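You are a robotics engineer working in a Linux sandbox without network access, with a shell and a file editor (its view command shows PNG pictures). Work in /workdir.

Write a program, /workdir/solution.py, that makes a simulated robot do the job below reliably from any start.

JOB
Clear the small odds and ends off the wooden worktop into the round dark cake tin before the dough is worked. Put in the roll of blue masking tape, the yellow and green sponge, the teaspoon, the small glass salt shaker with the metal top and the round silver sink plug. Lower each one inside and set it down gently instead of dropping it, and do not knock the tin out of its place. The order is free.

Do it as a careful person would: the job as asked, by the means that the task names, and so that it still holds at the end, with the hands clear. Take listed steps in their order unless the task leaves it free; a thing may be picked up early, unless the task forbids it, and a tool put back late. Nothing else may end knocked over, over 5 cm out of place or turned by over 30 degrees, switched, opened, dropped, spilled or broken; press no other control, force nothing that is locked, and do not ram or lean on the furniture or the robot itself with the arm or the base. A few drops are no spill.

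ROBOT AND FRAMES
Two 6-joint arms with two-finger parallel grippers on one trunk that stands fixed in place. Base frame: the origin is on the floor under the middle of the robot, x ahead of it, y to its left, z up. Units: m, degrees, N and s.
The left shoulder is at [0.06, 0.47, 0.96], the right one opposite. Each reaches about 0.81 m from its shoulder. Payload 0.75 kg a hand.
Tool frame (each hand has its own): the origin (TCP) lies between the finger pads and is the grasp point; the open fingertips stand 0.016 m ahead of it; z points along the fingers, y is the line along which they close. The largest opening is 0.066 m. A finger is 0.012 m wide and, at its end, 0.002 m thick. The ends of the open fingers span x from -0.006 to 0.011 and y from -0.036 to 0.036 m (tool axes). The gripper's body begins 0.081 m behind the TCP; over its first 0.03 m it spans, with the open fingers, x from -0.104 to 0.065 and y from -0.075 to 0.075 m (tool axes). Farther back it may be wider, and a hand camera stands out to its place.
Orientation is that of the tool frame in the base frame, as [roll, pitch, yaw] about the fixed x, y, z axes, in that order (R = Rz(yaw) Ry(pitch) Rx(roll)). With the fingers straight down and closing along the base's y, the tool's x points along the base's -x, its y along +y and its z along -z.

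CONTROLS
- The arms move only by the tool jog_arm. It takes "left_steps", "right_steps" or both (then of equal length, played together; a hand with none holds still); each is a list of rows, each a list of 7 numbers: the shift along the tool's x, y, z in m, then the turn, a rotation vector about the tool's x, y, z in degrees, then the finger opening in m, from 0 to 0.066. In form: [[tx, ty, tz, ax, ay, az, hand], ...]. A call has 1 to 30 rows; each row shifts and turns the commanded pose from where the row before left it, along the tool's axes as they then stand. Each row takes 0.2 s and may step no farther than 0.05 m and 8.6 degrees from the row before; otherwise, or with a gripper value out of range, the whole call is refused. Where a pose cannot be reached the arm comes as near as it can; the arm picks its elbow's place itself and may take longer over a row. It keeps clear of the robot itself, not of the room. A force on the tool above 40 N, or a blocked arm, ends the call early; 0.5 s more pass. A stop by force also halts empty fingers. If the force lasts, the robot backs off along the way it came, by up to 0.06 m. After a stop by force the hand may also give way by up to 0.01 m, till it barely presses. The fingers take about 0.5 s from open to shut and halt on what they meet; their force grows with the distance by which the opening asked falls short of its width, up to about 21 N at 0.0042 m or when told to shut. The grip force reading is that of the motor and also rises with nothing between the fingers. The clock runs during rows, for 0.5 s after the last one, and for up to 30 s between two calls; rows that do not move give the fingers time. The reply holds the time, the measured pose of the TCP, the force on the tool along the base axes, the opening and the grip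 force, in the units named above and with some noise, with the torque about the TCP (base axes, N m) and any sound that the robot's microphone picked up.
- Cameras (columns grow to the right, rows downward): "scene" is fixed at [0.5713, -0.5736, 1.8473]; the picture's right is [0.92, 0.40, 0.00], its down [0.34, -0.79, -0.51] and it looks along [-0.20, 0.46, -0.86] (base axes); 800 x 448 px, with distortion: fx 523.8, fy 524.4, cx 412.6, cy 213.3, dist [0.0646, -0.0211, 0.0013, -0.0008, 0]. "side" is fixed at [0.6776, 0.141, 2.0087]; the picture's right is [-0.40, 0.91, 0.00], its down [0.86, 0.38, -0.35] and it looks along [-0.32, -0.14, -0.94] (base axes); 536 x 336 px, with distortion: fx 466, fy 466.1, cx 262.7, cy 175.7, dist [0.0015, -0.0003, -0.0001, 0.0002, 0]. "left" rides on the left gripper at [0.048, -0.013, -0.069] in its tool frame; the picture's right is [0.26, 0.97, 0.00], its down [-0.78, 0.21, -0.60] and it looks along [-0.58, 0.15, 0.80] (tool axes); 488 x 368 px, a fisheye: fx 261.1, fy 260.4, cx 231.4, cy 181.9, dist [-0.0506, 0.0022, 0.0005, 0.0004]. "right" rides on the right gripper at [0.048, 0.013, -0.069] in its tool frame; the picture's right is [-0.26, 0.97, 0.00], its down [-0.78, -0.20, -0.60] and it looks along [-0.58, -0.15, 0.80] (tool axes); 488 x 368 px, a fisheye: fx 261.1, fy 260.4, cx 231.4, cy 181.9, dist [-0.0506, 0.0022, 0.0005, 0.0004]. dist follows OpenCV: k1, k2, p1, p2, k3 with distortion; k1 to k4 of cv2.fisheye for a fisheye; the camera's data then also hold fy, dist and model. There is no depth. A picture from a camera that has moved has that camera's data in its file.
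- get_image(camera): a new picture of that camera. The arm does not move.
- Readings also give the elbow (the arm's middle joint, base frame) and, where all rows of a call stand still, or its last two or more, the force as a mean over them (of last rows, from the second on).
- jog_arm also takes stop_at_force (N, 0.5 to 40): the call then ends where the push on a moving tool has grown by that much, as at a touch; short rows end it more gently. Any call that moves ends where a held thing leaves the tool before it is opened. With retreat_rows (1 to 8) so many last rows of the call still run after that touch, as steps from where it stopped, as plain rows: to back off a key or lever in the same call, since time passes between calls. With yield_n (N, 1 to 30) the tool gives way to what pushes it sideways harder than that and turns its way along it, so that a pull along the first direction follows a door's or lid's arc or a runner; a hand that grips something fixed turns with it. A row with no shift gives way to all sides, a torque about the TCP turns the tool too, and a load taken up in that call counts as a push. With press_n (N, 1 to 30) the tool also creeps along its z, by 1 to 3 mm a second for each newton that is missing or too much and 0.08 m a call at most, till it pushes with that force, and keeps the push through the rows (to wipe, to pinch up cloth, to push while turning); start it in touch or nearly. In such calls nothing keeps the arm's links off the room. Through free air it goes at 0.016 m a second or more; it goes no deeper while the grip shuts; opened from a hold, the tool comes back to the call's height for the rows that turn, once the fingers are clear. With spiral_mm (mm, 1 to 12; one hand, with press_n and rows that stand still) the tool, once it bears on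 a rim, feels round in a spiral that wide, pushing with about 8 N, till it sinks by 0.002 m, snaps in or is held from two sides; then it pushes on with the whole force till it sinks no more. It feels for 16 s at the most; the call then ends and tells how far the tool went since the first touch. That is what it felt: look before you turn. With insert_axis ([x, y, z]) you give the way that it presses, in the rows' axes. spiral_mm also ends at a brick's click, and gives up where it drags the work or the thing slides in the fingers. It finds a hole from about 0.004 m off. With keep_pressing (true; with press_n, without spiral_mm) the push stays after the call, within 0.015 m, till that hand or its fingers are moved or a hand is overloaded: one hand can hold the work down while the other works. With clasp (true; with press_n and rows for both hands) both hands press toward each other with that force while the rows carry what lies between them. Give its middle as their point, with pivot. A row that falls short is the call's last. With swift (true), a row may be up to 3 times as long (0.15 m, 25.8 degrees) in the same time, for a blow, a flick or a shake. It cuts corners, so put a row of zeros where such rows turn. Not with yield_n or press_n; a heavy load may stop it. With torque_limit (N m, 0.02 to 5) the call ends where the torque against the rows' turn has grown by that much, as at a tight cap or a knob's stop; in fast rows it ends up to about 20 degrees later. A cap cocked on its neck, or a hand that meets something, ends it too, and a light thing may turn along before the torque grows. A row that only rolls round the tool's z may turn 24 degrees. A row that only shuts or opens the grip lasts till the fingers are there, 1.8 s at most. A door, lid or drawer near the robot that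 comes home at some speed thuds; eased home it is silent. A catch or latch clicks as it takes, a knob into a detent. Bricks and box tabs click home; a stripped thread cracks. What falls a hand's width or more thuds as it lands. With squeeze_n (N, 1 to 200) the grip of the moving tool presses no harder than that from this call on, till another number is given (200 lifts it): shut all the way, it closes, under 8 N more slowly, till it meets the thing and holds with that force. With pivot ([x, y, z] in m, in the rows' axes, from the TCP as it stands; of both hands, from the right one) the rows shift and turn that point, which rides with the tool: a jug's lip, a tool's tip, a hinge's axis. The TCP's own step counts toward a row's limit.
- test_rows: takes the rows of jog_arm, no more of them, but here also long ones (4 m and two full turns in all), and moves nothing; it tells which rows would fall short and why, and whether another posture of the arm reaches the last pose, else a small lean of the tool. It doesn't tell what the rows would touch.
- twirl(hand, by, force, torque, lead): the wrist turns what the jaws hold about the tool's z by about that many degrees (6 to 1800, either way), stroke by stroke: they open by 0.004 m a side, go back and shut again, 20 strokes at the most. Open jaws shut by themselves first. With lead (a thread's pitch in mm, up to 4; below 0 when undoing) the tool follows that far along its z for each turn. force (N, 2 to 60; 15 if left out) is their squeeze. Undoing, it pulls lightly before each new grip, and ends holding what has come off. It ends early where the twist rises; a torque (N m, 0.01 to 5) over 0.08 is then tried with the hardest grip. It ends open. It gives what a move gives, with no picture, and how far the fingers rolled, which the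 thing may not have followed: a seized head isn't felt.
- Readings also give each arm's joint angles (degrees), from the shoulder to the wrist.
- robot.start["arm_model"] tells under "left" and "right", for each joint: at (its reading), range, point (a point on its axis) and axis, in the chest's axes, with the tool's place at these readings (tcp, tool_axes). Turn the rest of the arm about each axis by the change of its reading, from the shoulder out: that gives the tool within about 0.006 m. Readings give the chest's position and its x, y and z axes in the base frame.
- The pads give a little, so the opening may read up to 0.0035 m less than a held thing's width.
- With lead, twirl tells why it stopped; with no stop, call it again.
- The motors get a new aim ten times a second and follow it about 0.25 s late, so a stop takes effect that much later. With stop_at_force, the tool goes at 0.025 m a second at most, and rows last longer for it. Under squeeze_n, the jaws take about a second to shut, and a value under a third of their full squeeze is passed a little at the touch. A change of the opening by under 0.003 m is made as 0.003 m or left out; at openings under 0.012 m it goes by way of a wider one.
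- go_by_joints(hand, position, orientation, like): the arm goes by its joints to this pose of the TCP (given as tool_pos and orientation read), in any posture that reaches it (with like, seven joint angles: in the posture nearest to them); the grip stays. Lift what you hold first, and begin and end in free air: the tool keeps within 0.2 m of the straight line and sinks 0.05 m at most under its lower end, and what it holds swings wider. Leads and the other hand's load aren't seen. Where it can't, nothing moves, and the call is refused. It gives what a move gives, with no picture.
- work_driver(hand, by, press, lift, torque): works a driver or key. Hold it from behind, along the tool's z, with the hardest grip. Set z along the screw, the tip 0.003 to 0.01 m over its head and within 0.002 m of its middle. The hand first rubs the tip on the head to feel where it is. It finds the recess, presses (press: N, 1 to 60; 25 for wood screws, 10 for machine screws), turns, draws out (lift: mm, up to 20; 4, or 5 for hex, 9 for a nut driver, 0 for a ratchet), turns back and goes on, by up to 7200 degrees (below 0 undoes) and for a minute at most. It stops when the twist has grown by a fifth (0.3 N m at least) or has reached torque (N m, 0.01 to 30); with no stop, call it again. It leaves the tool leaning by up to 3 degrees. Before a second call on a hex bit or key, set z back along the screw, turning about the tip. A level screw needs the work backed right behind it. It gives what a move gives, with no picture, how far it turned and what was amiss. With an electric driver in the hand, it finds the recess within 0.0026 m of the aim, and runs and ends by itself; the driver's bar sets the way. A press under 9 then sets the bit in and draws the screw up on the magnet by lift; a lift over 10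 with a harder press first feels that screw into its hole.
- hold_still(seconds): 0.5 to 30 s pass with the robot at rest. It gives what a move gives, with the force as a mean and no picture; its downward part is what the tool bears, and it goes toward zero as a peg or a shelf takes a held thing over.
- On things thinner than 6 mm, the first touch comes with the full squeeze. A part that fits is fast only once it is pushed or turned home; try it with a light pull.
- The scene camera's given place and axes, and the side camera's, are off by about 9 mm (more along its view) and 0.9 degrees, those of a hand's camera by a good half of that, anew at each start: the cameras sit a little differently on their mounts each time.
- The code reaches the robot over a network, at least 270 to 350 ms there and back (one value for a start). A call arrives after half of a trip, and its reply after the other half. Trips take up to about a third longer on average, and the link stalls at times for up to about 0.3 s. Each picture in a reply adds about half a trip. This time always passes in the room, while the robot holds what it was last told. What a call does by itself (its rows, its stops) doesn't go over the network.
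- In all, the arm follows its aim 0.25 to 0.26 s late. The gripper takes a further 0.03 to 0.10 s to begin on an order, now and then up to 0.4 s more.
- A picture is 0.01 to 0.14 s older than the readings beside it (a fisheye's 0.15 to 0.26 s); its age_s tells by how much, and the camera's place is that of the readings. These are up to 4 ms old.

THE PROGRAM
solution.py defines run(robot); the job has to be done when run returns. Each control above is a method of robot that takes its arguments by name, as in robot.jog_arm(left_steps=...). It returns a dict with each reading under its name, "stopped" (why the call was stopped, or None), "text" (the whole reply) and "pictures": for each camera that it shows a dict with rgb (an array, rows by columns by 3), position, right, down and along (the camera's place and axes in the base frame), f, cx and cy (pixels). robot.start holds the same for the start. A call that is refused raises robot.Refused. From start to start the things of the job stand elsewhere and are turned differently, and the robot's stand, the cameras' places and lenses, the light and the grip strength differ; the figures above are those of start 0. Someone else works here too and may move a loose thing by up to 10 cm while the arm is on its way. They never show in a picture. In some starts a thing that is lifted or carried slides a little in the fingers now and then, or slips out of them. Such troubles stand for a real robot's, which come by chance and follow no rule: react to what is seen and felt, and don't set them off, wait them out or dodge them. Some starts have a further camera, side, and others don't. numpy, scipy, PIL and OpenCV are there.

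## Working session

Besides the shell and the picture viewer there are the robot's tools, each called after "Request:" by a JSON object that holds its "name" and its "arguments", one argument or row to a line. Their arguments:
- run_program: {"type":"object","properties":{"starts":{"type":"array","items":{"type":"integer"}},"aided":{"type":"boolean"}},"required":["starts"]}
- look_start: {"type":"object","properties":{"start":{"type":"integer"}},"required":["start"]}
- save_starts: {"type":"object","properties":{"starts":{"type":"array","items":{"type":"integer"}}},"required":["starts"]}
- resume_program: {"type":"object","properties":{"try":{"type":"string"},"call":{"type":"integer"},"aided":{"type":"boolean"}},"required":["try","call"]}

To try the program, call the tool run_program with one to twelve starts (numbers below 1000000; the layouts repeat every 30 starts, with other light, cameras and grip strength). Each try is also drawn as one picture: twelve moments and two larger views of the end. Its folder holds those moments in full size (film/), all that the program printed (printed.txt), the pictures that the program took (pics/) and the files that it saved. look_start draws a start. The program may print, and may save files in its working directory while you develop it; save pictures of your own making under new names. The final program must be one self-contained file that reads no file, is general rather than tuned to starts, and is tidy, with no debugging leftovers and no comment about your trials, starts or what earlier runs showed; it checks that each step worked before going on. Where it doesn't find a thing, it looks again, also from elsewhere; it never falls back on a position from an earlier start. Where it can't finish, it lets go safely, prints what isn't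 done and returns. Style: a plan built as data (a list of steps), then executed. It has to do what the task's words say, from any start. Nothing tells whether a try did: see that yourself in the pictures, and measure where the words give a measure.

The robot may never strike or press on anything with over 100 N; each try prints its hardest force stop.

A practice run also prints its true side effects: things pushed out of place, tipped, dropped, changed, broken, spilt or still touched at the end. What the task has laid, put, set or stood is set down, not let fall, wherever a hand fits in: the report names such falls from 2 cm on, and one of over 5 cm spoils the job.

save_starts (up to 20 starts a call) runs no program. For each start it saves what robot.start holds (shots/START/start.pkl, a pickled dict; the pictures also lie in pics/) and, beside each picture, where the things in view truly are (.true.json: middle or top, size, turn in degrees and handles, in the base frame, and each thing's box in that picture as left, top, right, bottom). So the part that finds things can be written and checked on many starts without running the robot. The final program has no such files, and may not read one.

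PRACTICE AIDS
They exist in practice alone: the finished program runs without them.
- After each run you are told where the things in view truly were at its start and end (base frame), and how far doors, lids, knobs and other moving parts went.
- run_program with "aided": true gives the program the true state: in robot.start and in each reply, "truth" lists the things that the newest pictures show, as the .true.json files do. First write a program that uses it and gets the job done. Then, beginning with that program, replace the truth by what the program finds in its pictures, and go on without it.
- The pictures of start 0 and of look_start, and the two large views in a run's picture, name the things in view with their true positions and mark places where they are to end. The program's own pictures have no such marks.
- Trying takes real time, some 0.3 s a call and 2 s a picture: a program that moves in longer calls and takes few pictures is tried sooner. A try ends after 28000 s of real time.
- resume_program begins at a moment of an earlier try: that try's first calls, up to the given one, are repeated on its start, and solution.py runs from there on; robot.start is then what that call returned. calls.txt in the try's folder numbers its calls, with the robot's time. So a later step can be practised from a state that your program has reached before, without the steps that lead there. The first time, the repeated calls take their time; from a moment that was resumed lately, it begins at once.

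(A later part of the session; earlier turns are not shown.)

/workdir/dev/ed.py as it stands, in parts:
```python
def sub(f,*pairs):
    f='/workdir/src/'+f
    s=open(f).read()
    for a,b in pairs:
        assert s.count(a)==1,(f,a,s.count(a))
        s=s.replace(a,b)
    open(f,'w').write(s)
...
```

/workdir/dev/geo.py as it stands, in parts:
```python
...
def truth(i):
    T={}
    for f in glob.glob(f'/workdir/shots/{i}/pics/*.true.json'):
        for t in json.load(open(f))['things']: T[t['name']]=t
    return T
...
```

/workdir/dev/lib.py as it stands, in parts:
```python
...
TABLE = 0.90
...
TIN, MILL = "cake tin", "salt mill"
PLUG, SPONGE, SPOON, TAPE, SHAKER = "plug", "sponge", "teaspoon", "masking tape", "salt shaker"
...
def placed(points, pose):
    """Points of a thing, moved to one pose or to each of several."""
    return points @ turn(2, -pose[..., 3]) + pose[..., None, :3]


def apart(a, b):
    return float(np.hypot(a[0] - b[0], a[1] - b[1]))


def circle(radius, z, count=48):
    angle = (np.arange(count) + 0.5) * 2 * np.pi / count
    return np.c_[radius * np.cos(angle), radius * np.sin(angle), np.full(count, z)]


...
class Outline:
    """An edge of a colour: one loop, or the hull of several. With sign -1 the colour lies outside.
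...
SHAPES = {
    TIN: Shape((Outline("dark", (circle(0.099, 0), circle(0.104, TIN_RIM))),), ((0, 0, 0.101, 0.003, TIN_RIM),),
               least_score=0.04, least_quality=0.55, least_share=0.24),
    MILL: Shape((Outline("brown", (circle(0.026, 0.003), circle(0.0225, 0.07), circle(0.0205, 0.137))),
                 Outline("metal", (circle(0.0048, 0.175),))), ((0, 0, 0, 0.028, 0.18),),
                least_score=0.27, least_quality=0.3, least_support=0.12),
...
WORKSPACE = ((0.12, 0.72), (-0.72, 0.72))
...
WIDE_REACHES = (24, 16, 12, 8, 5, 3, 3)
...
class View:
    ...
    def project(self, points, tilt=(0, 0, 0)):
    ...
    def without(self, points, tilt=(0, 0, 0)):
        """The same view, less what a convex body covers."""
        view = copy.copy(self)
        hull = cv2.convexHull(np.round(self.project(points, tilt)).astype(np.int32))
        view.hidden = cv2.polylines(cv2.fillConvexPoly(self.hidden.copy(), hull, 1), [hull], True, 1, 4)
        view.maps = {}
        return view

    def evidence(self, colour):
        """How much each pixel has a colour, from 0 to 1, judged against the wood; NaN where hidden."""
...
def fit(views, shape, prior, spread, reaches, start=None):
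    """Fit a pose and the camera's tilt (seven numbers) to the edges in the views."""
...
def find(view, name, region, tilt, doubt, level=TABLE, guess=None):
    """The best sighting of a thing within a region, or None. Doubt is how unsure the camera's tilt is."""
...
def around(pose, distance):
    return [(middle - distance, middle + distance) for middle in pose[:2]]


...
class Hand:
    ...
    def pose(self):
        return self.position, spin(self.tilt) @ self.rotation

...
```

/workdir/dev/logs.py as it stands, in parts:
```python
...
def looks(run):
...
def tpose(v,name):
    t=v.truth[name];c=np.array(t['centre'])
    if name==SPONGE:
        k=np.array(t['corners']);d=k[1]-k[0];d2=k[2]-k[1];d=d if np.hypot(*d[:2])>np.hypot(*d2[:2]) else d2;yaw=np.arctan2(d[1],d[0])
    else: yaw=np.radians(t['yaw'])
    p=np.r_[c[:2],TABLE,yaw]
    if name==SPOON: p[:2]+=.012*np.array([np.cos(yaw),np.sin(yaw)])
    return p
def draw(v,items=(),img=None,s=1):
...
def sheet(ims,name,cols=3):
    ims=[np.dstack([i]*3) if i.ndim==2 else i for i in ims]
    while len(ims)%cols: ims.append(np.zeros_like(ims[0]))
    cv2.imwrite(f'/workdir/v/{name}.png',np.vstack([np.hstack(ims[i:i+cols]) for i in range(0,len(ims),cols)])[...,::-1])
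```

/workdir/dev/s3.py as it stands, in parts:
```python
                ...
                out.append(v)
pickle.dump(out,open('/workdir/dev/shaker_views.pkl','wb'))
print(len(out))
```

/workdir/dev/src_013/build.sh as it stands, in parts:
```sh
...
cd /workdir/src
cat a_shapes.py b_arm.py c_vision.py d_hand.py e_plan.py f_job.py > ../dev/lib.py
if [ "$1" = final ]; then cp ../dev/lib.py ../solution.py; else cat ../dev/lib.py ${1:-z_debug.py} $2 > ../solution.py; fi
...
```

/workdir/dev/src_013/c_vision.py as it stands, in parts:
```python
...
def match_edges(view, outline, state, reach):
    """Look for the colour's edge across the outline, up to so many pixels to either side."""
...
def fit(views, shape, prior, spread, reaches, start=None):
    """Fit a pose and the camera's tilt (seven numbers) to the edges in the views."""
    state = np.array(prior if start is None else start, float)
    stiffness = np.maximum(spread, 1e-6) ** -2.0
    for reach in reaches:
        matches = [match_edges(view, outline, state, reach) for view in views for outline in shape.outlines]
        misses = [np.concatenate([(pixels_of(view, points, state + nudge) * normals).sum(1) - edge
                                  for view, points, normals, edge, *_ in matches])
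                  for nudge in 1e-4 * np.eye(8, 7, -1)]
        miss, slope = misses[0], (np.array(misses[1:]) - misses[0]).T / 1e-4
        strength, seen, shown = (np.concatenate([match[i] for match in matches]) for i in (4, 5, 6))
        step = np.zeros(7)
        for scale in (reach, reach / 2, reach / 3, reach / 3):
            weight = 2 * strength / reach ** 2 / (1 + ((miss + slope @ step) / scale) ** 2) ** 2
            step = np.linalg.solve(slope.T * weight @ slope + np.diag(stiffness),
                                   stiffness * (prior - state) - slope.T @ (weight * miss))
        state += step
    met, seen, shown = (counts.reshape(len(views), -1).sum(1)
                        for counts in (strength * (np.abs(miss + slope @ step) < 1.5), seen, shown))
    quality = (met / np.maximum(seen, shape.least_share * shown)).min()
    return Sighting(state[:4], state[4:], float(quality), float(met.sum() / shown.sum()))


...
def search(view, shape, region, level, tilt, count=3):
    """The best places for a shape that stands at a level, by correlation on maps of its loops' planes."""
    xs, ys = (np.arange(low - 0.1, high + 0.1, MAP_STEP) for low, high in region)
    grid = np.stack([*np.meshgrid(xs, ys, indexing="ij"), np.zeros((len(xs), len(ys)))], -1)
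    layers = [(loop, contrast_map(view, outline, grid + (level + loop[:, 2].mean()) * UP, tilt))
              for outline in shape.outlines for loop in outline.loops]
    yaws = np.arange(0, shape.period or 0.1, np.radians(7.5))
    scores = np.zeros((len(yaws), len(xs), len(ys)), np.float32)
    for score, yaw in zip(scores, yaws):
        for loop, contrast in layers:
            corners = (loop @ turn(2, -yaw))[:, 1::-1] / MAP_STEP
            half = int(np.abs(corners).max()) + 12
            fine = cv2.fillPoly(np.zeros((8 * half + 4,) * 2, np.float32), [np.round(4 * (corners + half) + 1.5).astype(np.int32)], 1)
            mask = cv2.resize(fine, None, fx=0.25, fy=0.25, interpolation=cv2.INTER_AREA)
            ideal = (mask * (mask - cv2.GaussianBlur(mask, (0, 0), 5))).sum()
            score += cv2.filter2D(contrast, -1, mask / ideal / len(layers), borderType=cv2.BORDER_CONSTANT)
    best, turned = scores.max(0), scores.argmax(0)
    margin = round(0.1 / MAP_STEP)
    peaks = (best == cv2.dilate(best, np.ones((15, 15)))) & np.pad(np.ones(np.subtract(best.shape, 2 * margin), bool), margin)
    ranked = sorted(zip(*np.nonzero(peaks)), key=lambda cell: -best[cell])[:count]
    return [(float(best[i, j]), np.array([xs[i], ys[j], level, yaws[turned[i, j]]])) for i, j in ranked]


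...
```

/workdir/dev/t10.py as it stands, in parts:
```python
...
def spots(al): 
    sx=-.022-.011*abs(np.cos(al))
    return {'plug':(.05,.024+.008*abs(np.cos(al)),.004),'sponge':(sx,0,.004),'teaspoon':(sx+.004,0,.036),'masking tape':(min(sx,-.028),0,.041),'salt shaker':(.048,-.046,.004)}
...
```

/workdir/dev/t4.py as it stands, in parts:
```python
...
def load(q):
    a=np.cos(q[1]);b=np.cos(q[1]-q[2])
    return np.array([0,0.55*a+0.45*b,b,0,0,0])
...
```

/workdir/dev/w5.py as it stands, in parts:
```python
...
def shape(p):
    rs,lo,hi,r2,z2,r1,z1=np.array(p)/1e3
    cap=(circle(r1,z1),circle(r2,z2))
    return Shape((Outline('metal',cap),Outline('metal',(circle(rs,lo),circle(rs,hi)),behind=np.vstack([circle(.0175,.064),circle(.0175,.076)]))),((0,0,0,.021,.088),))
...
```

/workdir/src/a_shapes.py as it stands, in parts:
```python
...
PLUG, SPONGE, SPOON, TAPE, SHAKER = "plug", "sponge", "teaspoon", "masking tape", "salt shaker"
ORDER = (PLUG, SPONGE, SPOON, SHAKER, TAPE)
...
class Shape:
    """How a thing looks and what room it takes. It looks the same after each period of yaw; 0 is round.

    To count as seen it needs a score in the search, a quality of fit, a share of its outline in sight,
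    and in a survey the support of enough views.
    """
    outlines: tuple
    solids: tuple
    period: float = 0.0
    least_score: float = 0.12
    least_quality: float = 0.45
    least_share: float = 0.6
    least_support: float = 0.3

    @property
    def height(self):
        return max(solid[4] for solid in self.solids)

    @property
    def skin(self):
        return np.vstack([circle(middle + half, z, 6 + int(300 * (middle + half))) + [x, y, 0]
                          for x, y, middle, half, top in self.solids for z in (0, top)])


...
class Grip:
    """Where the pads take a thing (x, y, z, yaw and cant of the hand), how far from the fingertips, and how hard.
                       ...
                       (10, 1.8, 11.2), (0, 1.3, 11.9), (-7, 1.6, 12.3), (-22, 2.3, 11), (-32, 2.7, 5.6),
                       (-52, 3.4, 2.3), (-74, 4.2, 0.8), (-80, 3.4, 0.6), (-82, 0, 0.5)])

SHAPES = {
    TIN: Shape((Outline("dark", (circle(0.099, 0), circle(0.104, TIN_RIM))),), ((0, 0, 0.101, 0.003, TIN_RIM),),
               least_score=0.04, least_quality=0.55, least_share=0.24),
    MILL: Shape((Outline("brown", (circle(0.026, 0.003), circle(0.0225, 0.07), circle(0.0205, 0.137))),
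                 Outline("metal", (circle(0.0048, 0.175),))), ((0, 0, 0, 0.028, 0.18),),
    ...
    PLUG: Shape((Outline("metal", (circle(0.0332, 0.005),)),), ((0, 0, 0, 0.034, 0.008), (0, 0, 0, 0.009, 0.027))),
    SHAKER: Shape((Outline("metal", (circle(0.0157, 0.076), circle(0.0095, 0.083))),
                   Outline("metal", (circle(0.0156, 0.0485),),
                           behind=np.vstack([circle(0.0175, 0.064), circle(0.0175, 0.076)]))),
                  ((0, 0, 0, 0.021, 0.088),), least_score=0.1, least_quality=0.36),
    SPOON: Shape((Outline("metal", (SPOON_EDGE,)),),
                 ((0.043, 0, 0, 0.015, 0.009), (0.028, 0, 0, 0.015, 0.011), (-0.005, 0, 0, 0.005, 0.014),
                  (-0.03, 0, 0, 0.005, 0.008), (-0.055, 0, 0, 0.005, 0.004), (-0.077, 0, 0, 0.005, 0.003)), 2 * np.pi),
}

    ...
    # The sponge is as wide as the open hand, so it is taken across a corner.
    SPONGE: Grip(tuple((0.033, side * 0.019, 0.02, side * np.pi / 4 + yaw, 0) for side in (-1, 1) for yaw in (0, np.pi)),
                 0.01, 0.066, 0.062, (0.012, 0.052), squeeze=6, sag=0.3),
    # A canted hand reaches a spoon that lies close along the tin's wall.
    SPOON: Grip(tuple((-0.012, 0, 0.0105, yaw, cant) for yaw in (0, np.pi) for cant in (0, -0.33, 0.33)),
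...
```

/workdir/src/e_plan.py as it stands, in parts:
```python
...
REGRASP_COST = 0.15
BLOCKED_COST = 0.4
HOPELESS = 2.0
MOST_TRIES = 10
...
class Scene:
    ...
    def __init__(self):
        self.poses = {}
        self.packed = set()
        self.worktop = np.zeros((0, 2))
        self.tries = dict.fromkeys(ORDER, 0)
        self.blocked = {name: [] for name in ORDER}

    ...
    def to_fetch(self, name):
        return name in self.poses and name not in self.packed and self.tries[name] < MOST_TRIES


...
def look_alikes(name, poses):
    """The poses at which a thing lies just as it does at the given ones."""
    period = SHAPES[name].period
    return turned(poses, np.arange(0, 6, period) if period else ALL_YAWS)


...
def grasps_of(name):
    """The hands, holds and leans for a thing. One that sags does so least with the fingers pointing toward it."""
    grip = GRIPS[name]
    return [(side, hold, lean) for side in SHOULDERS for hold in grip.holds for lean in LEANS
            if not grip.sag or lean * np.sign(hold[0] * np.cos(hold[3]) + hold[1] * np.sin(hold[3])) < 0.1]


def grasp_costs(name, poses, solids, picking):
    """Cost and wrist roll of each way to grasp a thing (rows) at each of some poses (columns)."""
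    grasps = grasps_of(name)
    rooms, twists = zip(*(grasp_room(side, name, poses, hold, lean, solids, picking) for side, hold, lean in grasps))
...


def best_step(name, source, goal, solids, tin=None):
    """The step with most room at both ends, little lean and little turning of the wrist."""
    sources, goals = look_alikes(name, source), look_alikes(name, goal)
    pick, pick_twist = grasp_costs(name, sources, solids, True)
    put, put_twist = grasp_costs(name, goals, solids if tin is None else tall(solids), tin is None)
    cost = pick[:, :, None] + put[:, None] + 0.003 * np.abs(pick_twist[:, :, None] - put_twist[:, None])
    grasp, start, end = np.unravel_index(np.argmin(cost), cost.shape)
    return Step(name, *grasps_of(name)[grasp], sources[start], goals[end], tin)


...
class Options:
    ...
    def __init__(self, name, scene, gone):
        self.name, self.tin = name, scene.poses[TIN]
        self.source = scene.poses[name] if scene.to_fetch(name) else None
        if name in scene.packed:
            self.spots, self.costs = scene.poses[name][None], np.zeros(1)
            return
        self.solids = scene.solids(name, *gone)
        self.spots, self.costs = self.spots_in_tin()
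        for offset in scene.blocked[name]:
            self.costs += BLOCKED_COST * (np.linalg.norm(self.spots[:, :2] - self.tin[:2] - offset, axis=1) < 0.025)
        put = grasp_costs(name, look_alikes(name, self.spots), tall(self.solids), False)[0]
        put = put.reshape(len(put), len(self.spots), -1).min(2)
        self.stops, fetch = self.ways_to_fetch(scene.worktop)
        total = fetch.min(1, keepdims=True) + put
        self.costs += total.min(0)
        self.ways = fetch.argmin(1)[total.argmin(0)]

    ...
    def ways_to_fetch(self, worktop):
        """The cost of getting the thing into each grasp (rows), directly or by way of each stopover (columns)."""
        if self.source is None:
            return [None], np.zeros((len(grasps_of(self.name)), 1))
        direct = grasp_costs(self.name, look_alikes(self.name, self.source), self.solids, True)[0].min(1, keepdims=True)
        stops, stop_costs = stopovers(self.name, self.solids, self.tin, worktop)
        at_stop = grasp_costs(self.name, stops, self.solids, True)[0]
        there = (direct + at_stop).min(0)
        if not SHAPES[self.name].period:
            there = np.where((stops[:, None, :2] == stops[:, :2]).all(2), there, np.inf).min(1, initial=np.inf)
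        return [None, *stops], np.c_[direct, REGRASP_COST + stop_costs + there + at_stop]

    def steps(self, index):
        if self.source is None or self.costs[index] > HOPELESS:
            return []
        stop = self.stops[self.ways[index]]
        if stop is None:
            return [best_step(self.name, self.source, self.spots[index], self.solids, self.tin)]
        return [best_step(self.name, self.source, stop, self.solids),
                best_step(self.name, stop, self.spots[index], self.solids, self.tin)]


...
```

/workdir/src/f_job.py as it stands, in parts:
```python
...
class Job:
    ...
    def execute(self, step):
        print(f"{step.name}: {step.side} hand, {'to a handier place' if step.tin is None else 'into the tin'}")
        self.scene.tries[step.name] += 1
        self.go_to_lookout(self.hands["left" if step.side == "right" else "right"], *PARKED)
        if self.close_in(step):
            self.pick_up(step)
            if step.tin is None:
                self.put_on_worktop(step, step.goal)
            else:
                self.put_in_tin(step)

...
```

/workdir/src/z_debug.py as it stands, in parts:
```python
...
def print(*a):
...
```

View /workdir/v/s4.png

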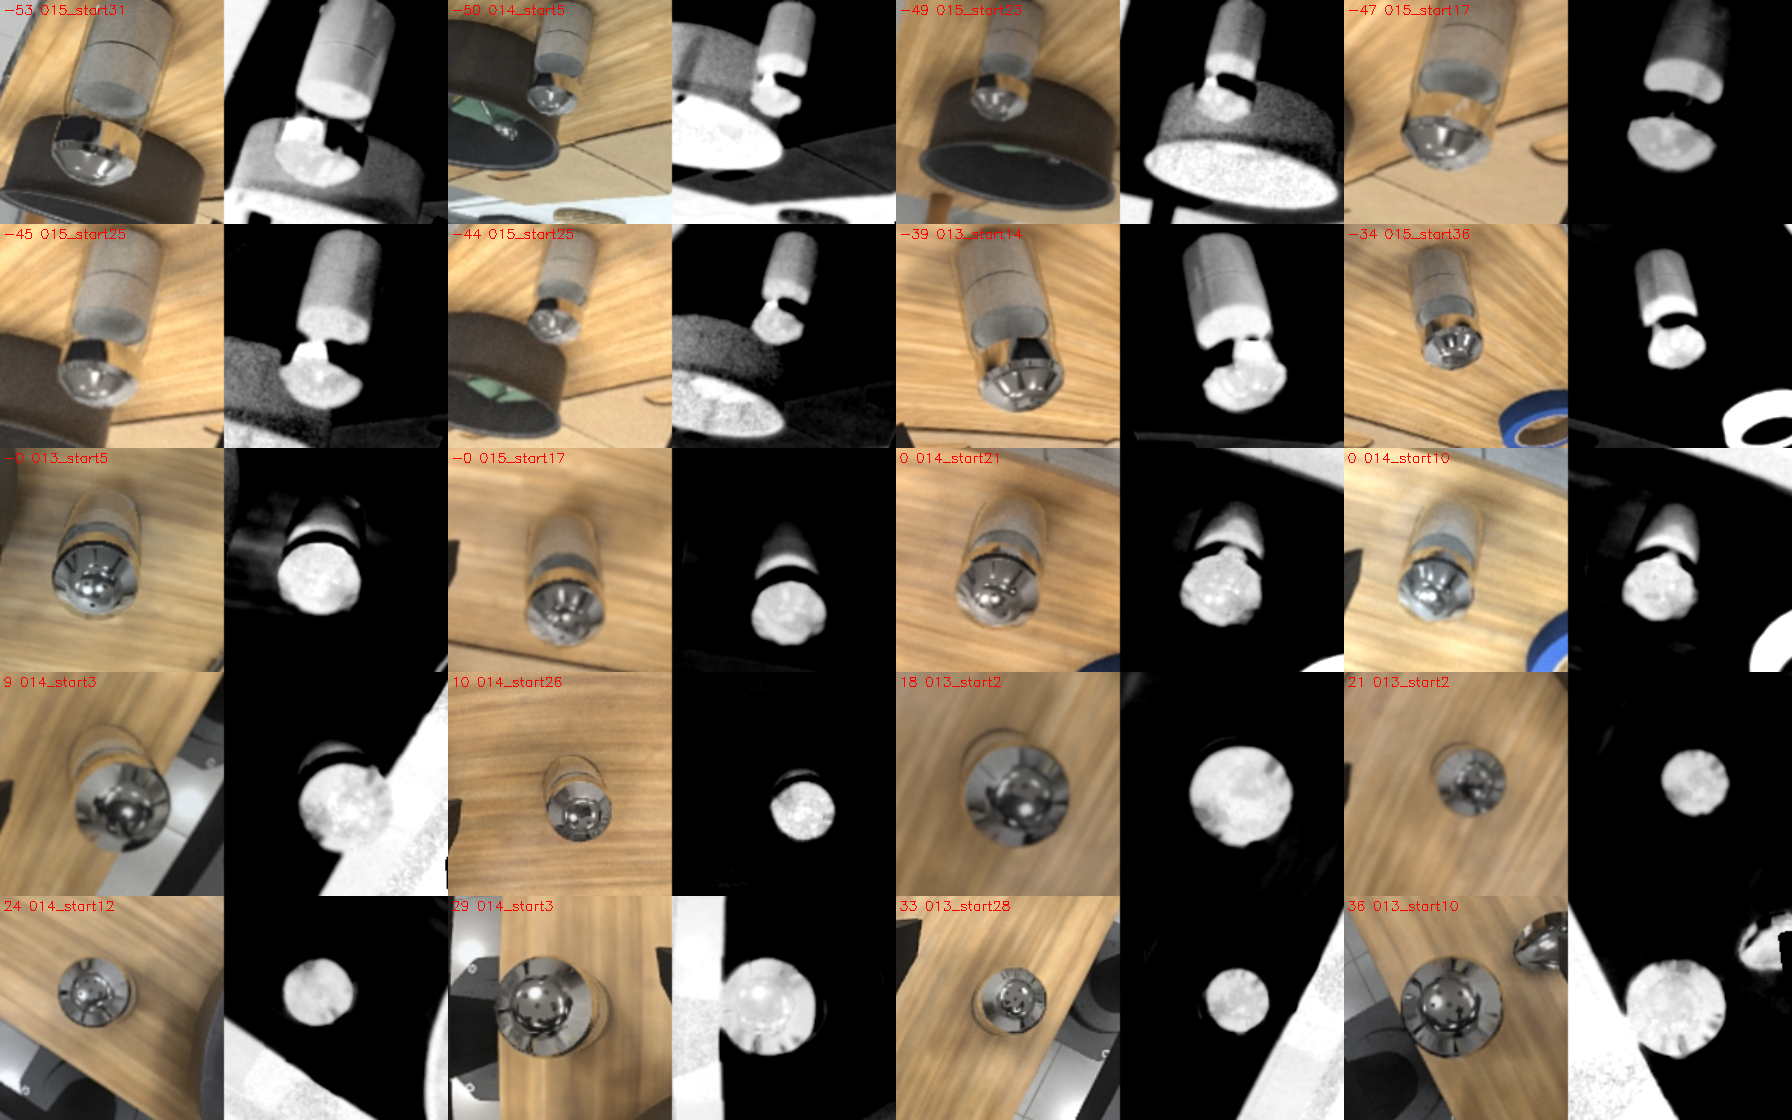

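```bash
cd /workdir/dev; cat > s5.py <<'EOF'
from logs import *
import dataclasses
V=pickle.load(open('shaker_views.pkl','rb'))
base=SHAPES[SHAKER]
cap,top=base.outlines
def col(z0,r=.0156): return Outline('metal',(circle(r,z0),circle(r,.0485)),behind=top.behind)
variants={'old':(cap,top),'3 z4':(cap,top,col(.004)),'2 z4':(cap,col(.004)),'2 z8':(cap,col(.008)),'2 z4 r15':(cap,col(.004,.015))}
lean=np.array([-np.degrees(np.arcsin(v.rot[2,0])) for v in V])
bins=[(-60,-15),(-15,-5),(-5,25),(25,42),(42,60)]
for k,o in variants.items():
    sh=dataclasses.replace(base,outlines=o)
    R=[]
    for v in V:
        t=np.r_[v.truth[SHAKER]['centre'][:2],TABLE,0]
        s=fit([v],sh,np.r_[v.poses[SHAKER],v.tilt],np.array([.01,.01,.004,0,.02,.02,.01]),WIDE_REACHES)
        R.append((s.quality,apart(s.pose,t)*1e3,(s.pose[2]-TABLE)*1e3))
    R=np.array(R)
    print(k)
    for a,b in bins:
        m=(lean>=a)&(lean<b)
        print('  ',a,b,m.sum(),'q',np.percentile(R[m,0],[0,10,50]).round(2),'err',np.percentile(R[m,1],[50,90,100]).round(1),'z',R[m,2].mean().round(1))
EOF
python s5.py
```

```text
old
   -60 -15 46 q [0.6  0.78 0.93] err [3.3 6.9 9.2] z -0.8
   -15 -5 16 q [0.39 0.43 0.76] err [3.5 5.4 8.5] z -1.6
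   -5 25 29 q [0.46 0.53 0.62] err [ 5.   9.3 11.4] z -2.2
   25 42 12 q [0.39 0.41 0.53] err [5.3 6.6 7.3] z 0.5
   42 60 40 q [0.12 0.33 0.55] err [ 5.8 10.1 13.7] z 1.7
3 z4
   -60 -15 46 q [0.6  0.76 0.93] err [3.3 6.9 9.2] z -0.8
   -15 -5 16 q [0.31 0.33 0.61] err [3.5 5.4 8.5] z -1.7
   -5 25 29 q [0.39 0.41 0.48] err [ 5.   9.3 11.2] z -2.2
   25 42 12 q [0.43 0.49 0.56] err [5.7 8.3 8.6] z 2.2
   42 60 40 q [0.19 0.37 0.52] err [ 7.  11.2 14.2] z 2.5
2 z4
   -60 -15 46 q [0.6  0.76 0.93] err [3.3 6.9 9.2] z -0.8
   -15 -5 16 q [0.36 0.38 0.62] err [3.5 5.4 8.5] z -1.7
   -5 25 29 q [0.4  0.46 0.52] err [ 5.2  9.1 11.4] z -2.7
   25 42 12 q [0.46 0.52 0.64] err [6.  8.6 9. ] z 2.5
   42 60 40 q [0.28 0.41 0.6 ] err [ 6.4 11.4 14.1] z 2.7
2 z8
   -60 -15 46 q [0.6  0.76 0.93] err [3.3 6.9 9.2] z -0.8
   -15 -5 16 q [0.37 0.39 0.62] err [3.5 5.4 8.5] z -1.7
   -5 25 29 q [0.4  0.46 0.52] err [ 5.2  9.1 11.4] z -2.7
   25 42 12 q [0.42 0.47 0.59] err [5.6 7.7 8.4] z 1.5
   42 60 40 q [0.26 0.36 0.56] err [ 7.6 12.7 16.5] z 2.9
2 z4 r15
   -60 -15 46 q [0.6  0.76 0.93] err [3.3 6.9 9.2] z -0.8
   -15 -5 16 q [0.37 0.39 0.63] err [3.5 5.4 8.5] z -1.7
   -5 25 29 q [0.4  0.46 0.52] err [ 5.2  9.2 11.5] z -2.7
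   25 42 12 q [0.38 0.49 0.57] err [ 7.  10.1 10.4] z 3.1
   42 60 40 q [0.25 0.39 0.58] err [ 7.  11.9 14.7] z 3.2
```

```bash
cd /workdir/dev; cat > s6.py <<'EOF'
from logs import *
import dataclasses
V=pickle.load(open('shaker_views.pkl','rb'))
V.sort(key=lambda v:v.rot[2,0])
base=SHAPES[SHAKER]
cap,top=base.outlines
def col(z0,r=.0156): return Outline('metal',(circle(r,z0),circle(r,.0485)),behind=top.behind)
sh=dataclasses.replace(base,outlines=(cap,col(.004)))
ims=[]
for v in V[:52:4][:12]:
    s=fit([v],sh,np.r_[v.poses[SHAKER],v.tilt],np.array([.01,.01,.004,0,.02,.02,.01]),WIDE_REACHES)
    st=np.r_[s.pose,s.tilt]
    c=v.project(v.poses[SHAKER][None,:3]+[0,0,.05],v.tilt)[0]
    x=int(np.clip(c[0]-50,0,488-100));y=int(np.clip(c[1]-75,0,368-150))
    e=np.dstack([(np.nan_to_num(v.evidence('metal'))*255).astype(np.uint8)]*3)
    a=draw(v,[(sh.outlines,st,(255,0,0))],s=3)[3*y:3*y+450,3*x:3*x+300]
    b=draw(v,[(sh.outlines,st,(255,0,0))],e,s=3)[3*y:3*y+450,3*x:3*x+300]
    im=np.hstack([a,b])
    cv2.putText(im,f"{np.degrees(np.arcsin(v.rot[2,0])):.0f} {v.run} q{s.quality:.2f}",(3,14),0,.5,(0,255,0),1)
    ims.append(im)
sheet(ims[:9],'s6',3)
EOF
python s6.py
```

```text
(no output)
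```

View /workdir/v/s6.png

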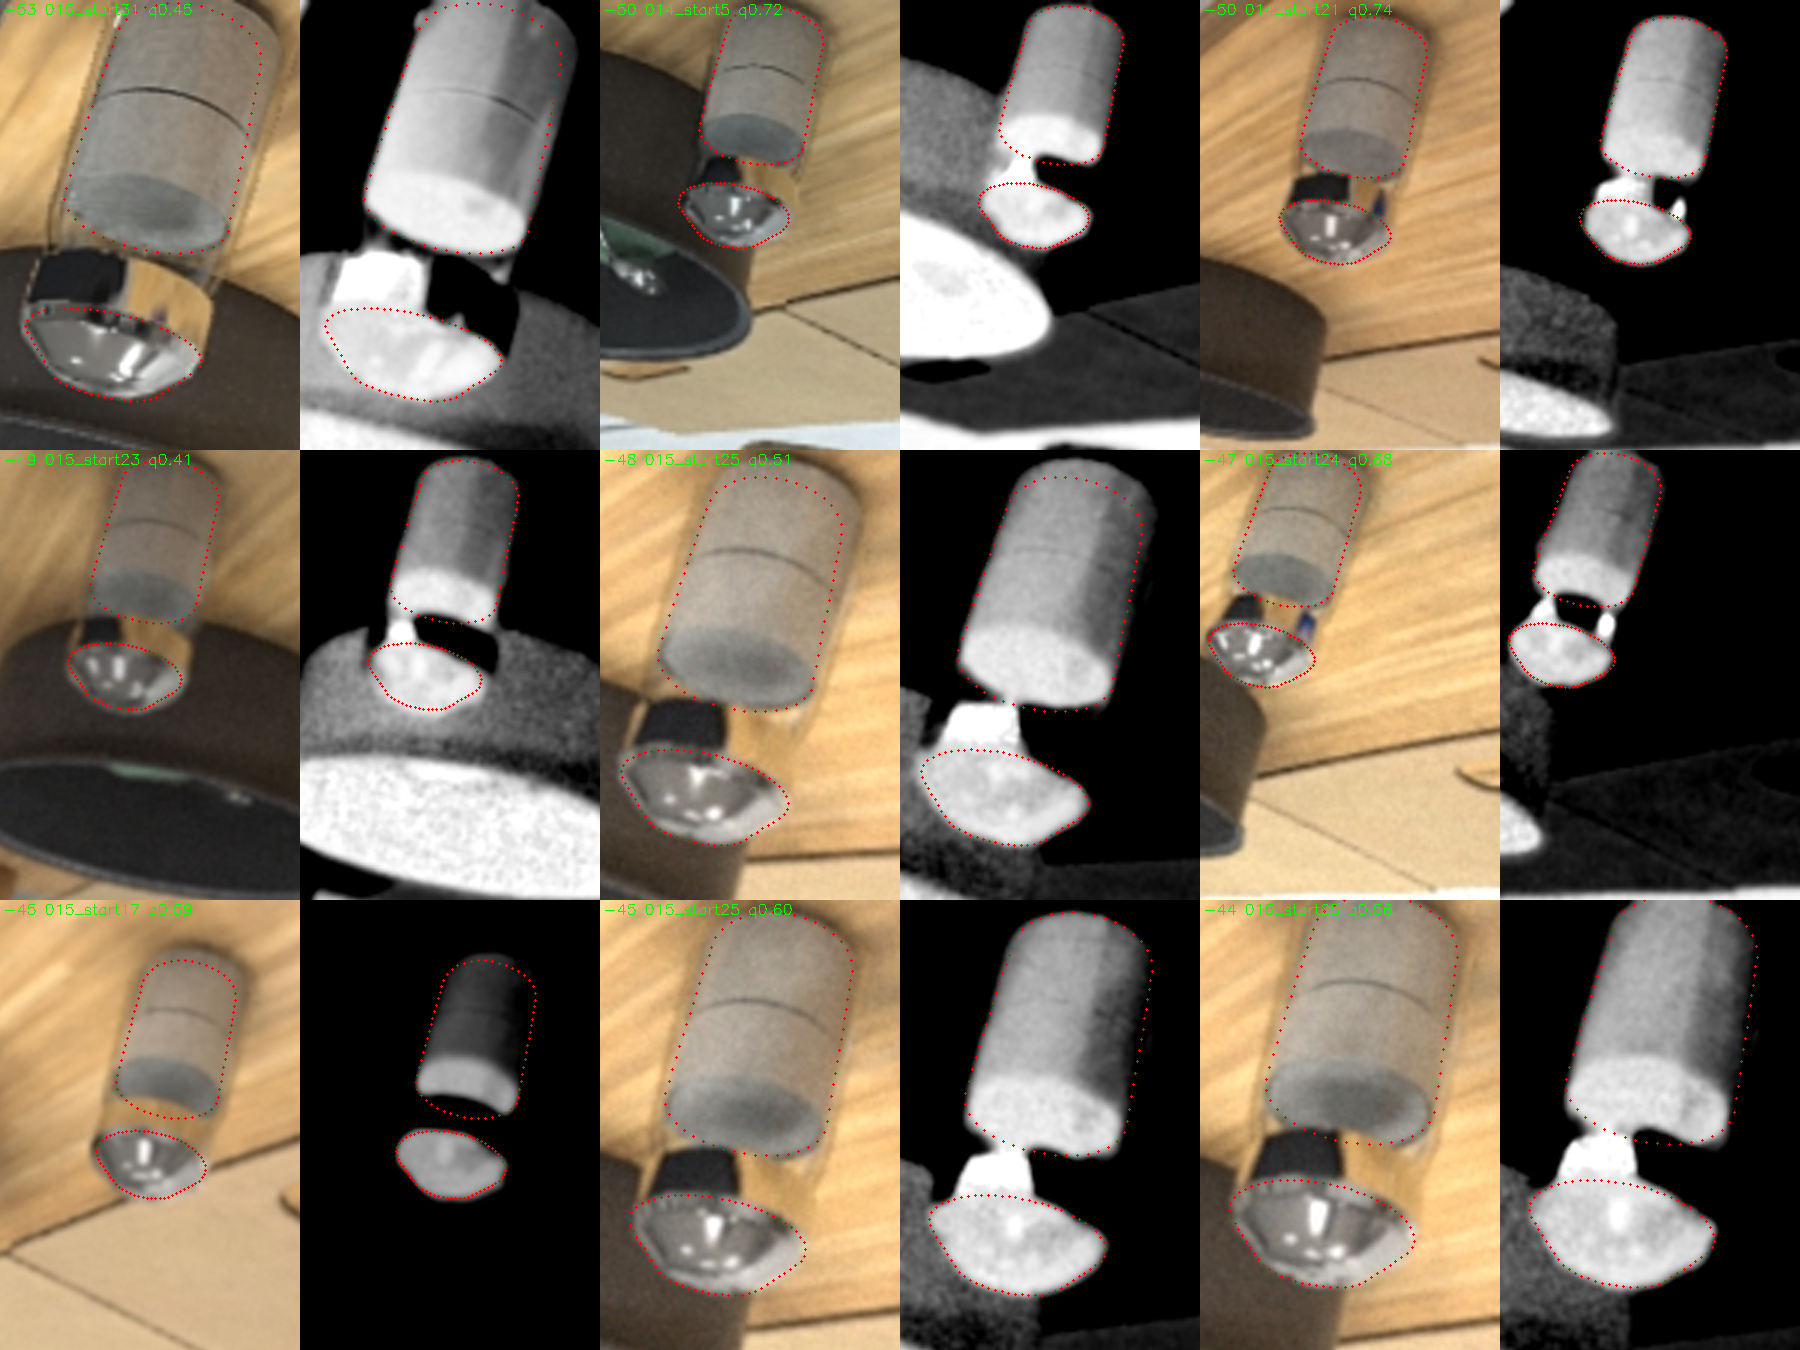

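```bash
cd /workdir/dev; cat > s7.py <<'EOF'
from logs import *
import dataclasses
V=pickle.load(open('shaker_views.pkl','rb'))
base=SHAPES[SHAKER]
lean=np.array([-np.degrees(np.arcsin(v.rot[2,0])) for v in V])
def mk(p):
    r0,z0,r1,z1,c0,h0,c1,h1=np.array(p)/1e3
    return dataclasses.replace(base,outlines=(Outline('metal',(circle(c0,h0),circle(c1,h1))),Outline('metal',(circle(r0,z0),circle(r1,z1)),behind=base.outlines[1].behind)))
def ev(p,idx):
    sh=mk(p);R=[]
    for i in idx:
        v=V[i];t=np.r_[v.truth[SHAKER]['centre'][:2],TABLE,0]
        s=fit([v],sh,np.r_[v.poses[SHAKER],v.tilt],np.array([.01,.01,.004,0,.02,.02,.01]),WIDE_REACHES)
        R.append((s.quality,apart(s.pose,t)*1e3,(s.pose[2]-TABLE)*1e3))
    return np.array(R)
idx=np.nonzero(lean>25)[0][::2]
p=np.array([16.8,3,15.6,48.5,15.7,76,9.5,83.]);best=ev(p,idx)[:,0].mean();print(best)
for it in range(2):
    for k,st in enumerate([.5,1.5,.3,.7]):
        for sg in (1,-1):
            while True:
                q=p.copy();q[k]+=sg*st;m=ev(q,idx)[:,0].mean()
                if m>best: p,best=q,m
                else: break
    print(p,best)
R=ev(p,range(len(V)))
for a,b in [(-60,-15),(-15,-5),(-5,25),(25,42),(42,60)]:
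    m=(lean>=a)&(lean<b)
    print('  ',a,b,m.sum(),'q',np.percentile(R[m,0],[0,10,50]).round(2),'err',np.percentile(R[m,1],[50,90,100]).round(1),'z',R[m,2].mean().round(1))
EOF
time python s7.py; cat w7.py
```

```text
0.6188669269032553
[16.3  1.5 15.3 49.2 15.7 76.   9.5 83. ] 0.6356424674407779
[16.3  1.5 15.3 49.2 15.7 76.   9.5 83. ] 0.6356424674407779
   -60 -15 46 q [0.6  0.74 0.92] err [3.3 6.9 9.2] z -0.8
   -15 -5 16 q [0.35 0.37 0.6 ] err [3.5 5.4 8.5] z -1.7
   -5 25 29 q [0.39 0.45 0.52] err [ 5.2  9.2 11.4] z -2.7
   25 42 12 q [0.47 0.54 0.65] err [5.3 6.8 8.1] z 1.1
   42 60 40 q [0.29 0.42 0.62] err [ 5.9 10.  11. ] z 1.9
from logs import *
import geo
class R: pass
# replay every sweep of a run through interpret, with what was packed then
for run in sys.argv[1:]:
    log=pickle.load(open(f'/workdir/runs/{run}/log.pkl','rb'))
    L=looks(run);k=0;i=0;ev=[e for e in log if e[0] in('look','fixed')]
    for n,e in enumerate(ev):
        if e[0]=='look': k+=1
        elif ev[n-1][0]=='look':
            views=L[k-8:k]+[View(f[1]) for f in ev[n:n+2] if f[0]=='fixed'];v=L[k-1]
            r=R();r.start=geo.start(0);j=Job(r);t0=time.time()
            for w in views[:8]: j.hands[w.side].tilt=w.tilt
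            j.poses.update({a:v.poses[a] for a in v.packed|({TIN}&set(v.poses))});j.packed|=v.packed
            j.interpret(views)
            print(run,k,{n[-5:]:('in' if n in j.packed else 'OUT!' if n in v.packed else round(apart(j.poses[n],tpose(v,n))*1e3) if n in j.poses else None) for n in (MILL,*ORDER)},round(time.time()-t0),flush=True)
real	0m10.455s
user	0m10.468s
sys	0m0.140s
```

```bash
cd /workdir/dev; cat > s8.py <<'EOF'
from logs import *
import geo,dataclasses,os
class R: pass
base=SHAPES[SHAKER]
new=dataclasses.replace(base,outlines=(base.outlines[0],Outline('metal',(circle(.0163,.002),circle(.0153,.049)),behind=base.outlines[1].behind)))
runs=[os.path.basename(d) for d in sorted(glob.glob('/workdir/runs/01[45]_*'))][int(sys.argv[1])::2]
for run in runs:
    L=looks(run)[:8];out=[]
    for sh in (base,new):
        SHAPES[SHAKER]=sh;good=[];bad=[]
        t=tpose(L[-1],SHAKER)
        for v in L[:4] if L[0].side=='left' else L[4:]:
            for n in (TIN,TAPE,SPOON):
                s=find(v,n,around(tpose(L[-1],n),.03),v.tilt,.01)
                if s: v=v.without(placed(SHAPES[n].skin,s.pose),s.tilt)
                elif n==TIN and apart(v.origin,tpose(L[-1],n))<.4: v=v.without(placed(SHAPES[n].skin,tpose(L[-1],n)))
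            s=find(v,SHAKER,(WORKSPACE[0],around(v.origin,.25)[1]),v.tilt,.01)
            if s: (good if apart(s.pose,t)<.045 else bad).append(round(s.share,2))
        out.append(f"{sum(g*g for g in good):.2f} {good} bad{bad}")
    print(run,' || '.join(out),flush=True)
EOF
(python s8.py 0 > /tmp/a.txt & python s8.py 1 > /tmp/b.txt; wait; cat /tmp/a.txt /tmp/b.txt)
```

```text
014_start0 0.57 [0.44, 0.47, 0.39] bad[] || 0.47 [0.45, 0.34, 0.39] bad[]
014_start11 0.95 [0.6, 0.7, 0.32] bad[] || 0.43 [0.51, 0.41] bad[]
014_start20 1.18 [0.68, 0.76, 0.37] bad[] || 0.94 [0.63, 0.74] bad[]
014_start22 0.48 [0.69] bad[0.26] || 0.35 [0.59] bad[]
014_start27 0.87 [0.46, 0.5, 0.64] bad[] || 0.98 [0.48, 0.47, 0.73] bad[]
014_start3 1.15 [0.56, 0.57, 0.61, 0.37] bad[] || 1.12 [0.58, 0.53, 0.71] bad[]
015_start0 0.51 [0.41, 0.44, 0.39] bad[] || 0.46 [0.41, 0.37, 0.39] bad[]
015_start17 0.22 [0.47] bad[] || 0.16 [0.4] bad[]
015_start24 1.52 [0.69, 0.61, 0.52, 0.63] bad[] || 1.33 [0.65, 0.56, 0.46, 0.62] bad[]
015_start31 1.24 [0.6, 0.6, 0.72] bad[] || 1.27 [0.58, 0.57, 0.78] bad[]
015_start38 0.56 [0.71, 0.24] bad[] || 0.26 [0.51] bad[]
015_start50 0.86 [0.55, 0.75] bad[] || 0.72 [0.51, 0.68] bad[]
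014_start10 1.40 [0.74, 0.59, 0.44, 0.56] bad[] || 1.30 [0.64, 0.55, 0.48, 0.6] bad[]
014_start12 1.81 [0.67, 0.7, 0.69, 0.63] bad[] || 1.60 [0.55, 0.6, 0.7, 0.67] bad[]
014_start21 1.49 [0.68, 0.59, 0.53, 0.63] bad[] || 1.54 [0.71, 0.55, 0.56, 0.65] bad[]
014_start26 0.77 [0.57, 0.67] bad[] || 0.66 [0.49, 0.65] bad[]
014_start29 0.62 [0.5, 0.61] bad[] || 0.35 [0.38, 0.45] bad[]
014_start5 0.59 [0.77] bad[] || 0.76 [0.87] bad[]
015_start11 0.75 [0.57, 0.56, 0.34] bad[] || 0.41 [0.48, 0.42] bad[]
015_start23 0.94 [0.48, 0.51, 0.67] bad[] || 0.87 [0.43, 0.5, 0.66] bad[]
015_start25 0.98 [0.46, 0.42, 0.58, 0.51] bad[] || 0.52 [0.42, 0.37, 0.46] bad[]
015_start36 0.38 [0.62] bad[] || 0.24 [0.49] bad[]
015_start44 0.48 [0.48, 0.5] bad[] || 0.37 [0.38, 0.47] bad[]
015_start57 1.41 [0.76, 0.5, 0.76] bad[] || 1.29 [0.51, 0.55, 0.85] bad[]
```

```bash
cd /workdir/src; cp -r /workdir/src /workdir/dev/src_015; cat > /tmp/e1.py <<'EOF'
from ed import *
sub('a_shapes.py',
('''    To count as seen it needs a score in the search, a quality of fit, a share of its outline in sight,
    and in a survey the support of enough views.
    """
    outlines: tuple
    solids: tuple
    period: float = 0.0
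''','''    It may show other outlines from the side. To count as seen it needs a score in the search,
    a quality of fit, a share of its outline in sight, and in a survey the support of enough views.
    """
    outlines: tuple
    solids: tuple
    period: float = 0.0
    side_outlines: tuple = ()
'''),
('''    @property
    def height(self):''','''    def seen_from(self, offset):
        from_side = self.side_outlines and np.hypot(*offset[:2]) > 0.9 * offset[2]
        return self.side_outlines if from_side else self.outlines

    @property
    def height(self):'''),
('''(-80, 3.4, 0.6), (-82, 0, 0.5)])
''','''(-80, 3.4, 0.6), (-82, 0, 0.5)])
SHAKER_DOME = Outline("metal", (circle(0.0157, 0.076), circle(0.0095, 0.083)))
SHAKER_COLLAR = np.vstack([circle(0.0175, 0.064), circle(0.0175, 0.076)])
SALT_TOP = Outline("metal", (circle(0.0156, 0.0485),), behind=SHAKER_COLLAR)
SALT_COLUMN = Outline("metal", (circle(0.0163, 0.002), circle(0.0153, 0.049)), behind=SHAKER_COLLAR)
'''),
('''    SHAKER: Shape((Outline("metal", (circle(0.0157, 0.076), circle(0.0095, 0.083))),
                   Outline("metal", (circle(0.0156, 0.0485),),
                           behind=np.vstack([circle(0.0175, 0.064), circle(0.0175, 0.076)]))),
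                  ((0, 0, 0, 0.021, 0.088),), least_score=0.1, least_quality=0.36),
''','''    SHAKER: Shape((SHAKER_DOME, SALT_TOP), ((0, 0, 0, 0.021, 0.088),), side_outlines=(SHAKER_DOME, SALT_COLUMN),
                  least_score=0.1, least_quality=0.36),
'''),
('''    SPONGE: Grip(tuple((0.033, side * 0.019, 0.02, side * np.pi / 4 + yaw, 0) for side in (-1, 1) for yaw in (0, np.pi)),
                 0.01, 0.066, 0.062, (0.012, 0.052), squeeze=6, sag=0.3),''',
'''    SPONGE: Grip(tuple((0.033, side * 0.019, 0.02, side * np.pi / 4 + yaw, 0)
                       for side in (-1, 1) for yaw in (0, np.pi)),
                 0.01, 0.066, 0.062, (0.012, 0.052), squeeze=6, sag=0.3),'''),
('''                 ((0.043, 0, 0, 0.015, 0.009), (0.028, 0, 0, 0.015, 0.011), (-0.005, 0, 0, 0.005, 0.014),
                  (-0.03, 0, 0, 0.005, 0.008), (-0.055, 0, 0, 0.005, 0.004), (-0.077, 0, 0, 0.005, 0.003)), 2 * np.pi),''',
'''                 ((0.043, 0, 0, 0.015, 0.009), (0.028, 0, 0, 0.015, 0.011), (-0.005, 0, 0, 0.005, 0.014),
                  (-0.03, 0, 0, 0.005, 0.008), (-0.055, 0, 0, 0.005, 0.004), (-0.077, 0, 0, 0.005, 0.003)),
                 2 * np.pi),'''),
)
sub('c_vision.py',
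('''        matches = [match_edges(view, outline, state, reach) for view in views for outline in shape.outlines]
''','''        matches = [match_edges(view, outline, state, reach)
                   for view in views for outline in shape.seen_from(view.origin - prior[:3])]
'''),
('''            fine = cv2.fillPoly(np.zeros((8 * half + 4,) * 2, np.float32), [np.round(4 * (corners + half) + 1.5).astype(np.int32)], 1)
''','''            polygon = np.round(4 * (corners + half) + 1.5).astype(np.int32)
            fine = cv2.fillPoly(np.zeros((8 * half + 4,) * 2, np.float32), [polygon], 1)
'''),
('''    peaks = (best == cv2.dilate(best, np.ones((15, 15)))) & np.pad(np.ones(np.subtract(best.shape, 2 * margin), bool), margin)
''','''    within = np.pad(np.ones(np.subtract(best.shape, 2 * margin), bool), margin)
    peaks = within & (best == cv2.dilate(best, np.ones((15, 15))))
'''))
sub('e_plan.py',
('''BLOCKED_COST = 0.4
''','''REPEAT_COST = 0.03
BLOCKED_COST = 0.4
'''),
('''        self.tries = dict.fromkeys(ORDER, 0)
''','''        self.tried = {name: [] for name in ORDER}
'''),
('''self.tries[name] < MOST_TRIES''','''len(self.tried[name]) < MOST_TRIES'''),
('''def best_step(name, source, goal, solids, tin=None):''','''def repeat_costs(name, poses, tried):
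    """The cost of taking a thing much as an earlier step tried to, for each way (rows) and pose (columns)."""
    grasps = grasps_of(name)
    repeats = np.zeros((len(grasps), len(poses)))
    for step in tried:
        same_grasp = [(side, hold) == (step.side, step.hold) and abs(lean - step.lean) < 0.3
                      for side, hold, lean in grasps]
        offsets = poses - step.source
        repeats += np.outer(same_grasp, (np.hypot(*offsets.T[:2]) < 0.02) & (np.cos(offsets[:, 3]) > 0.85))
    return REPEAT_COST * repeats ** 2


def best_step(name, source, goal, solids, tried, tin=None):'''),
('''    pick, pick_twist = grasp_costs(name, sources, solids, True)
''','''    pick, pick_twist = grasp_costs(name, sources, solids, True)
    pick += repeat_costs(name, sources, tried)
'''),
('''        self.name, self.tin = name, scene.poses[TIN]
''','''        self.name, self.tin, self.tried = name, scene.poses[TIN], scene.tried[name]
'''),
('''        direct = grasp_costs(self.name, look_alikes(self.name, self.source), self.solids, True)[0].min(1, keepdims=True)
''','''        sources = look_alikes(self.name, self.source)
        direct = grasp_costs(self.name, sources, self.solids, True)[0] + repeat_costs(self.name, sources, self.tried)
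        direct = direct.min(1, keepdims=True)
'''),
('''self.spots[index], self.solids, self.tin)]
        return [best_step(self.name, self.source, stop, self.solids),
                best_step(self.name, stop, self.spots[index], self.solids, self.tin)]''',
'''self.spots[index], self.solids, self.tried, self.tin)]
        return [best_step(self.name, self.source, stop, self.solids, self.tried),
                best_step(self.name, stop, self.spots[index], self.solids, self.tried, self.tin)]'''),
)
sub('f_job.py',('''        self.scene.tries[step.name] += 1
''','''        self.scene.tried[step.name].append(step)
'''))
EOF
PYTHONPATH=../dev python /tmp/e1.py && ./build.sh && cd ../dev && cat u7.py && awk 'length>120{print FILENAME": "FNR": "length}' ../src/[a-f]_*.py; python - <<'EOF'
from logs import *
V=pickle.load(open('shaker_views.pkl','rb'))
lean=np.array([-np.degrees(np.arcsin(v.rot[2,0])) for v in V])
sl=np.array([np.hypot(*(v.origin-v.poses[SHAKER][:3])[:2])/(v.origin[2]-TABLE) for v in V])
R=[]
for v in V:
    t=np.r_[v.truth[SHAKER]['centre'][:2],TABLE,0]
    s=fit([v],SHAPES[SHAKER],np.r_[v.poses[SHAKER],v.tilt],np.array([.01,.01,.004,0,.02,.02,.01]),WIDE_REACHES)
    R.append((s.quality,apart(s.pose,t)*1e3,(s.pose[2]-TABLE)*1e3))
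R=np.array(R)
for a,b in [(-60,-15),(-15,-5),(-5,25),(25,42),(42,60)]:
    m=(lean>=a)&(lean<b)
    print('  ',a,b,m.sum(),'slope',np.percentile(sl[m],[0,50,100]).round(2),'q',np.percentile(R[m,0],[0,10,50]).round(2),'err',np.percentile(R[m,1],[50,90,100]).round(1),'z',R[m,2].mean().round(1))
EOF
```

```text
from t12 import *
for i in map(int,sys.argv[1:]):
    S=Scene();S.poses.update(tw(i));S.outline_worktop();t0=time.time();out=[];n=0
    while (plan:=make_plan(S)) and n<9:
        m=plan[0];n+=1;S.tries[m.name]+=1
        pk=grasp_room(m.side,m.name,m.source[None],m.hold,m.lean,S.solids(m.name),True)[0].item()
        pt=grasp_room(m.side,m.name,m.goal[None],m.hold,m.lean,tall(S.solids(m.name)),False)[0].item()
        out.append(f'{m.name[-4:]} {m.side[0]}{np.degrees(m.lean):3.0f}{"c" if m.hold[4] else ""} {pk*1e3:2.0f}/{pt*1e3:2.0f}'+('' if m.tin is not None else f' ->'))
        S.poses[m.name]=m.goal
        if m.tin is not None: S.packed.add(m.name)
    P=S.poses;g=lambda a,b:-4*np.log(pair_costs(a,P[a][None],b,P[b][None]).item())
    wall=[(TIN_INSIDE-(np.linalg.norm(footprint(n,P[n][None])[0]-P[TIN][:2],axis=-1)+footprint(n,P[n][None])[1]).max())*1e3 for n in ORDER]
    print(i,'|'.join(out),'gap',*np.round([g(SPONGE,o) for o in (PLUG,SPOON,TAPE,SHAKER)]+[g(SHAKER,o) for o in (PLUG,SPOON,TAPE)]).astype(int),'wall',*np.round(wall).astype(int),'MISSING' if len(S.packed)<5 else '',round(time.time()-t0),flush=True)
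   -60 -15 46 slope [0.03 0.08 0.14] q [0.6  0.78 0.93] err [3.3 6.9 9.2] z -0.8
   -15 -5 16 slope [0.12 0.16 0.22] q [0.39 0.43 0.76] err [3.5 5.4 8.5] z -1.6
   -5 25 29 slope [0.3  0.34 0.38] q [0.46 0.53 0.62] err [ 5.   9.3 11.4] z -2.2
   25 42 12 slope [0.71 0.77 0.9 ] q [0.39 0.41 0.53] err [5.3 6.6 7.3] z 0.5
   42 60 40 slope [0.85 1.02 1.17] q [0.28 0.41 0.59] err [ 6.  10.3 11. ] z 2.1
```

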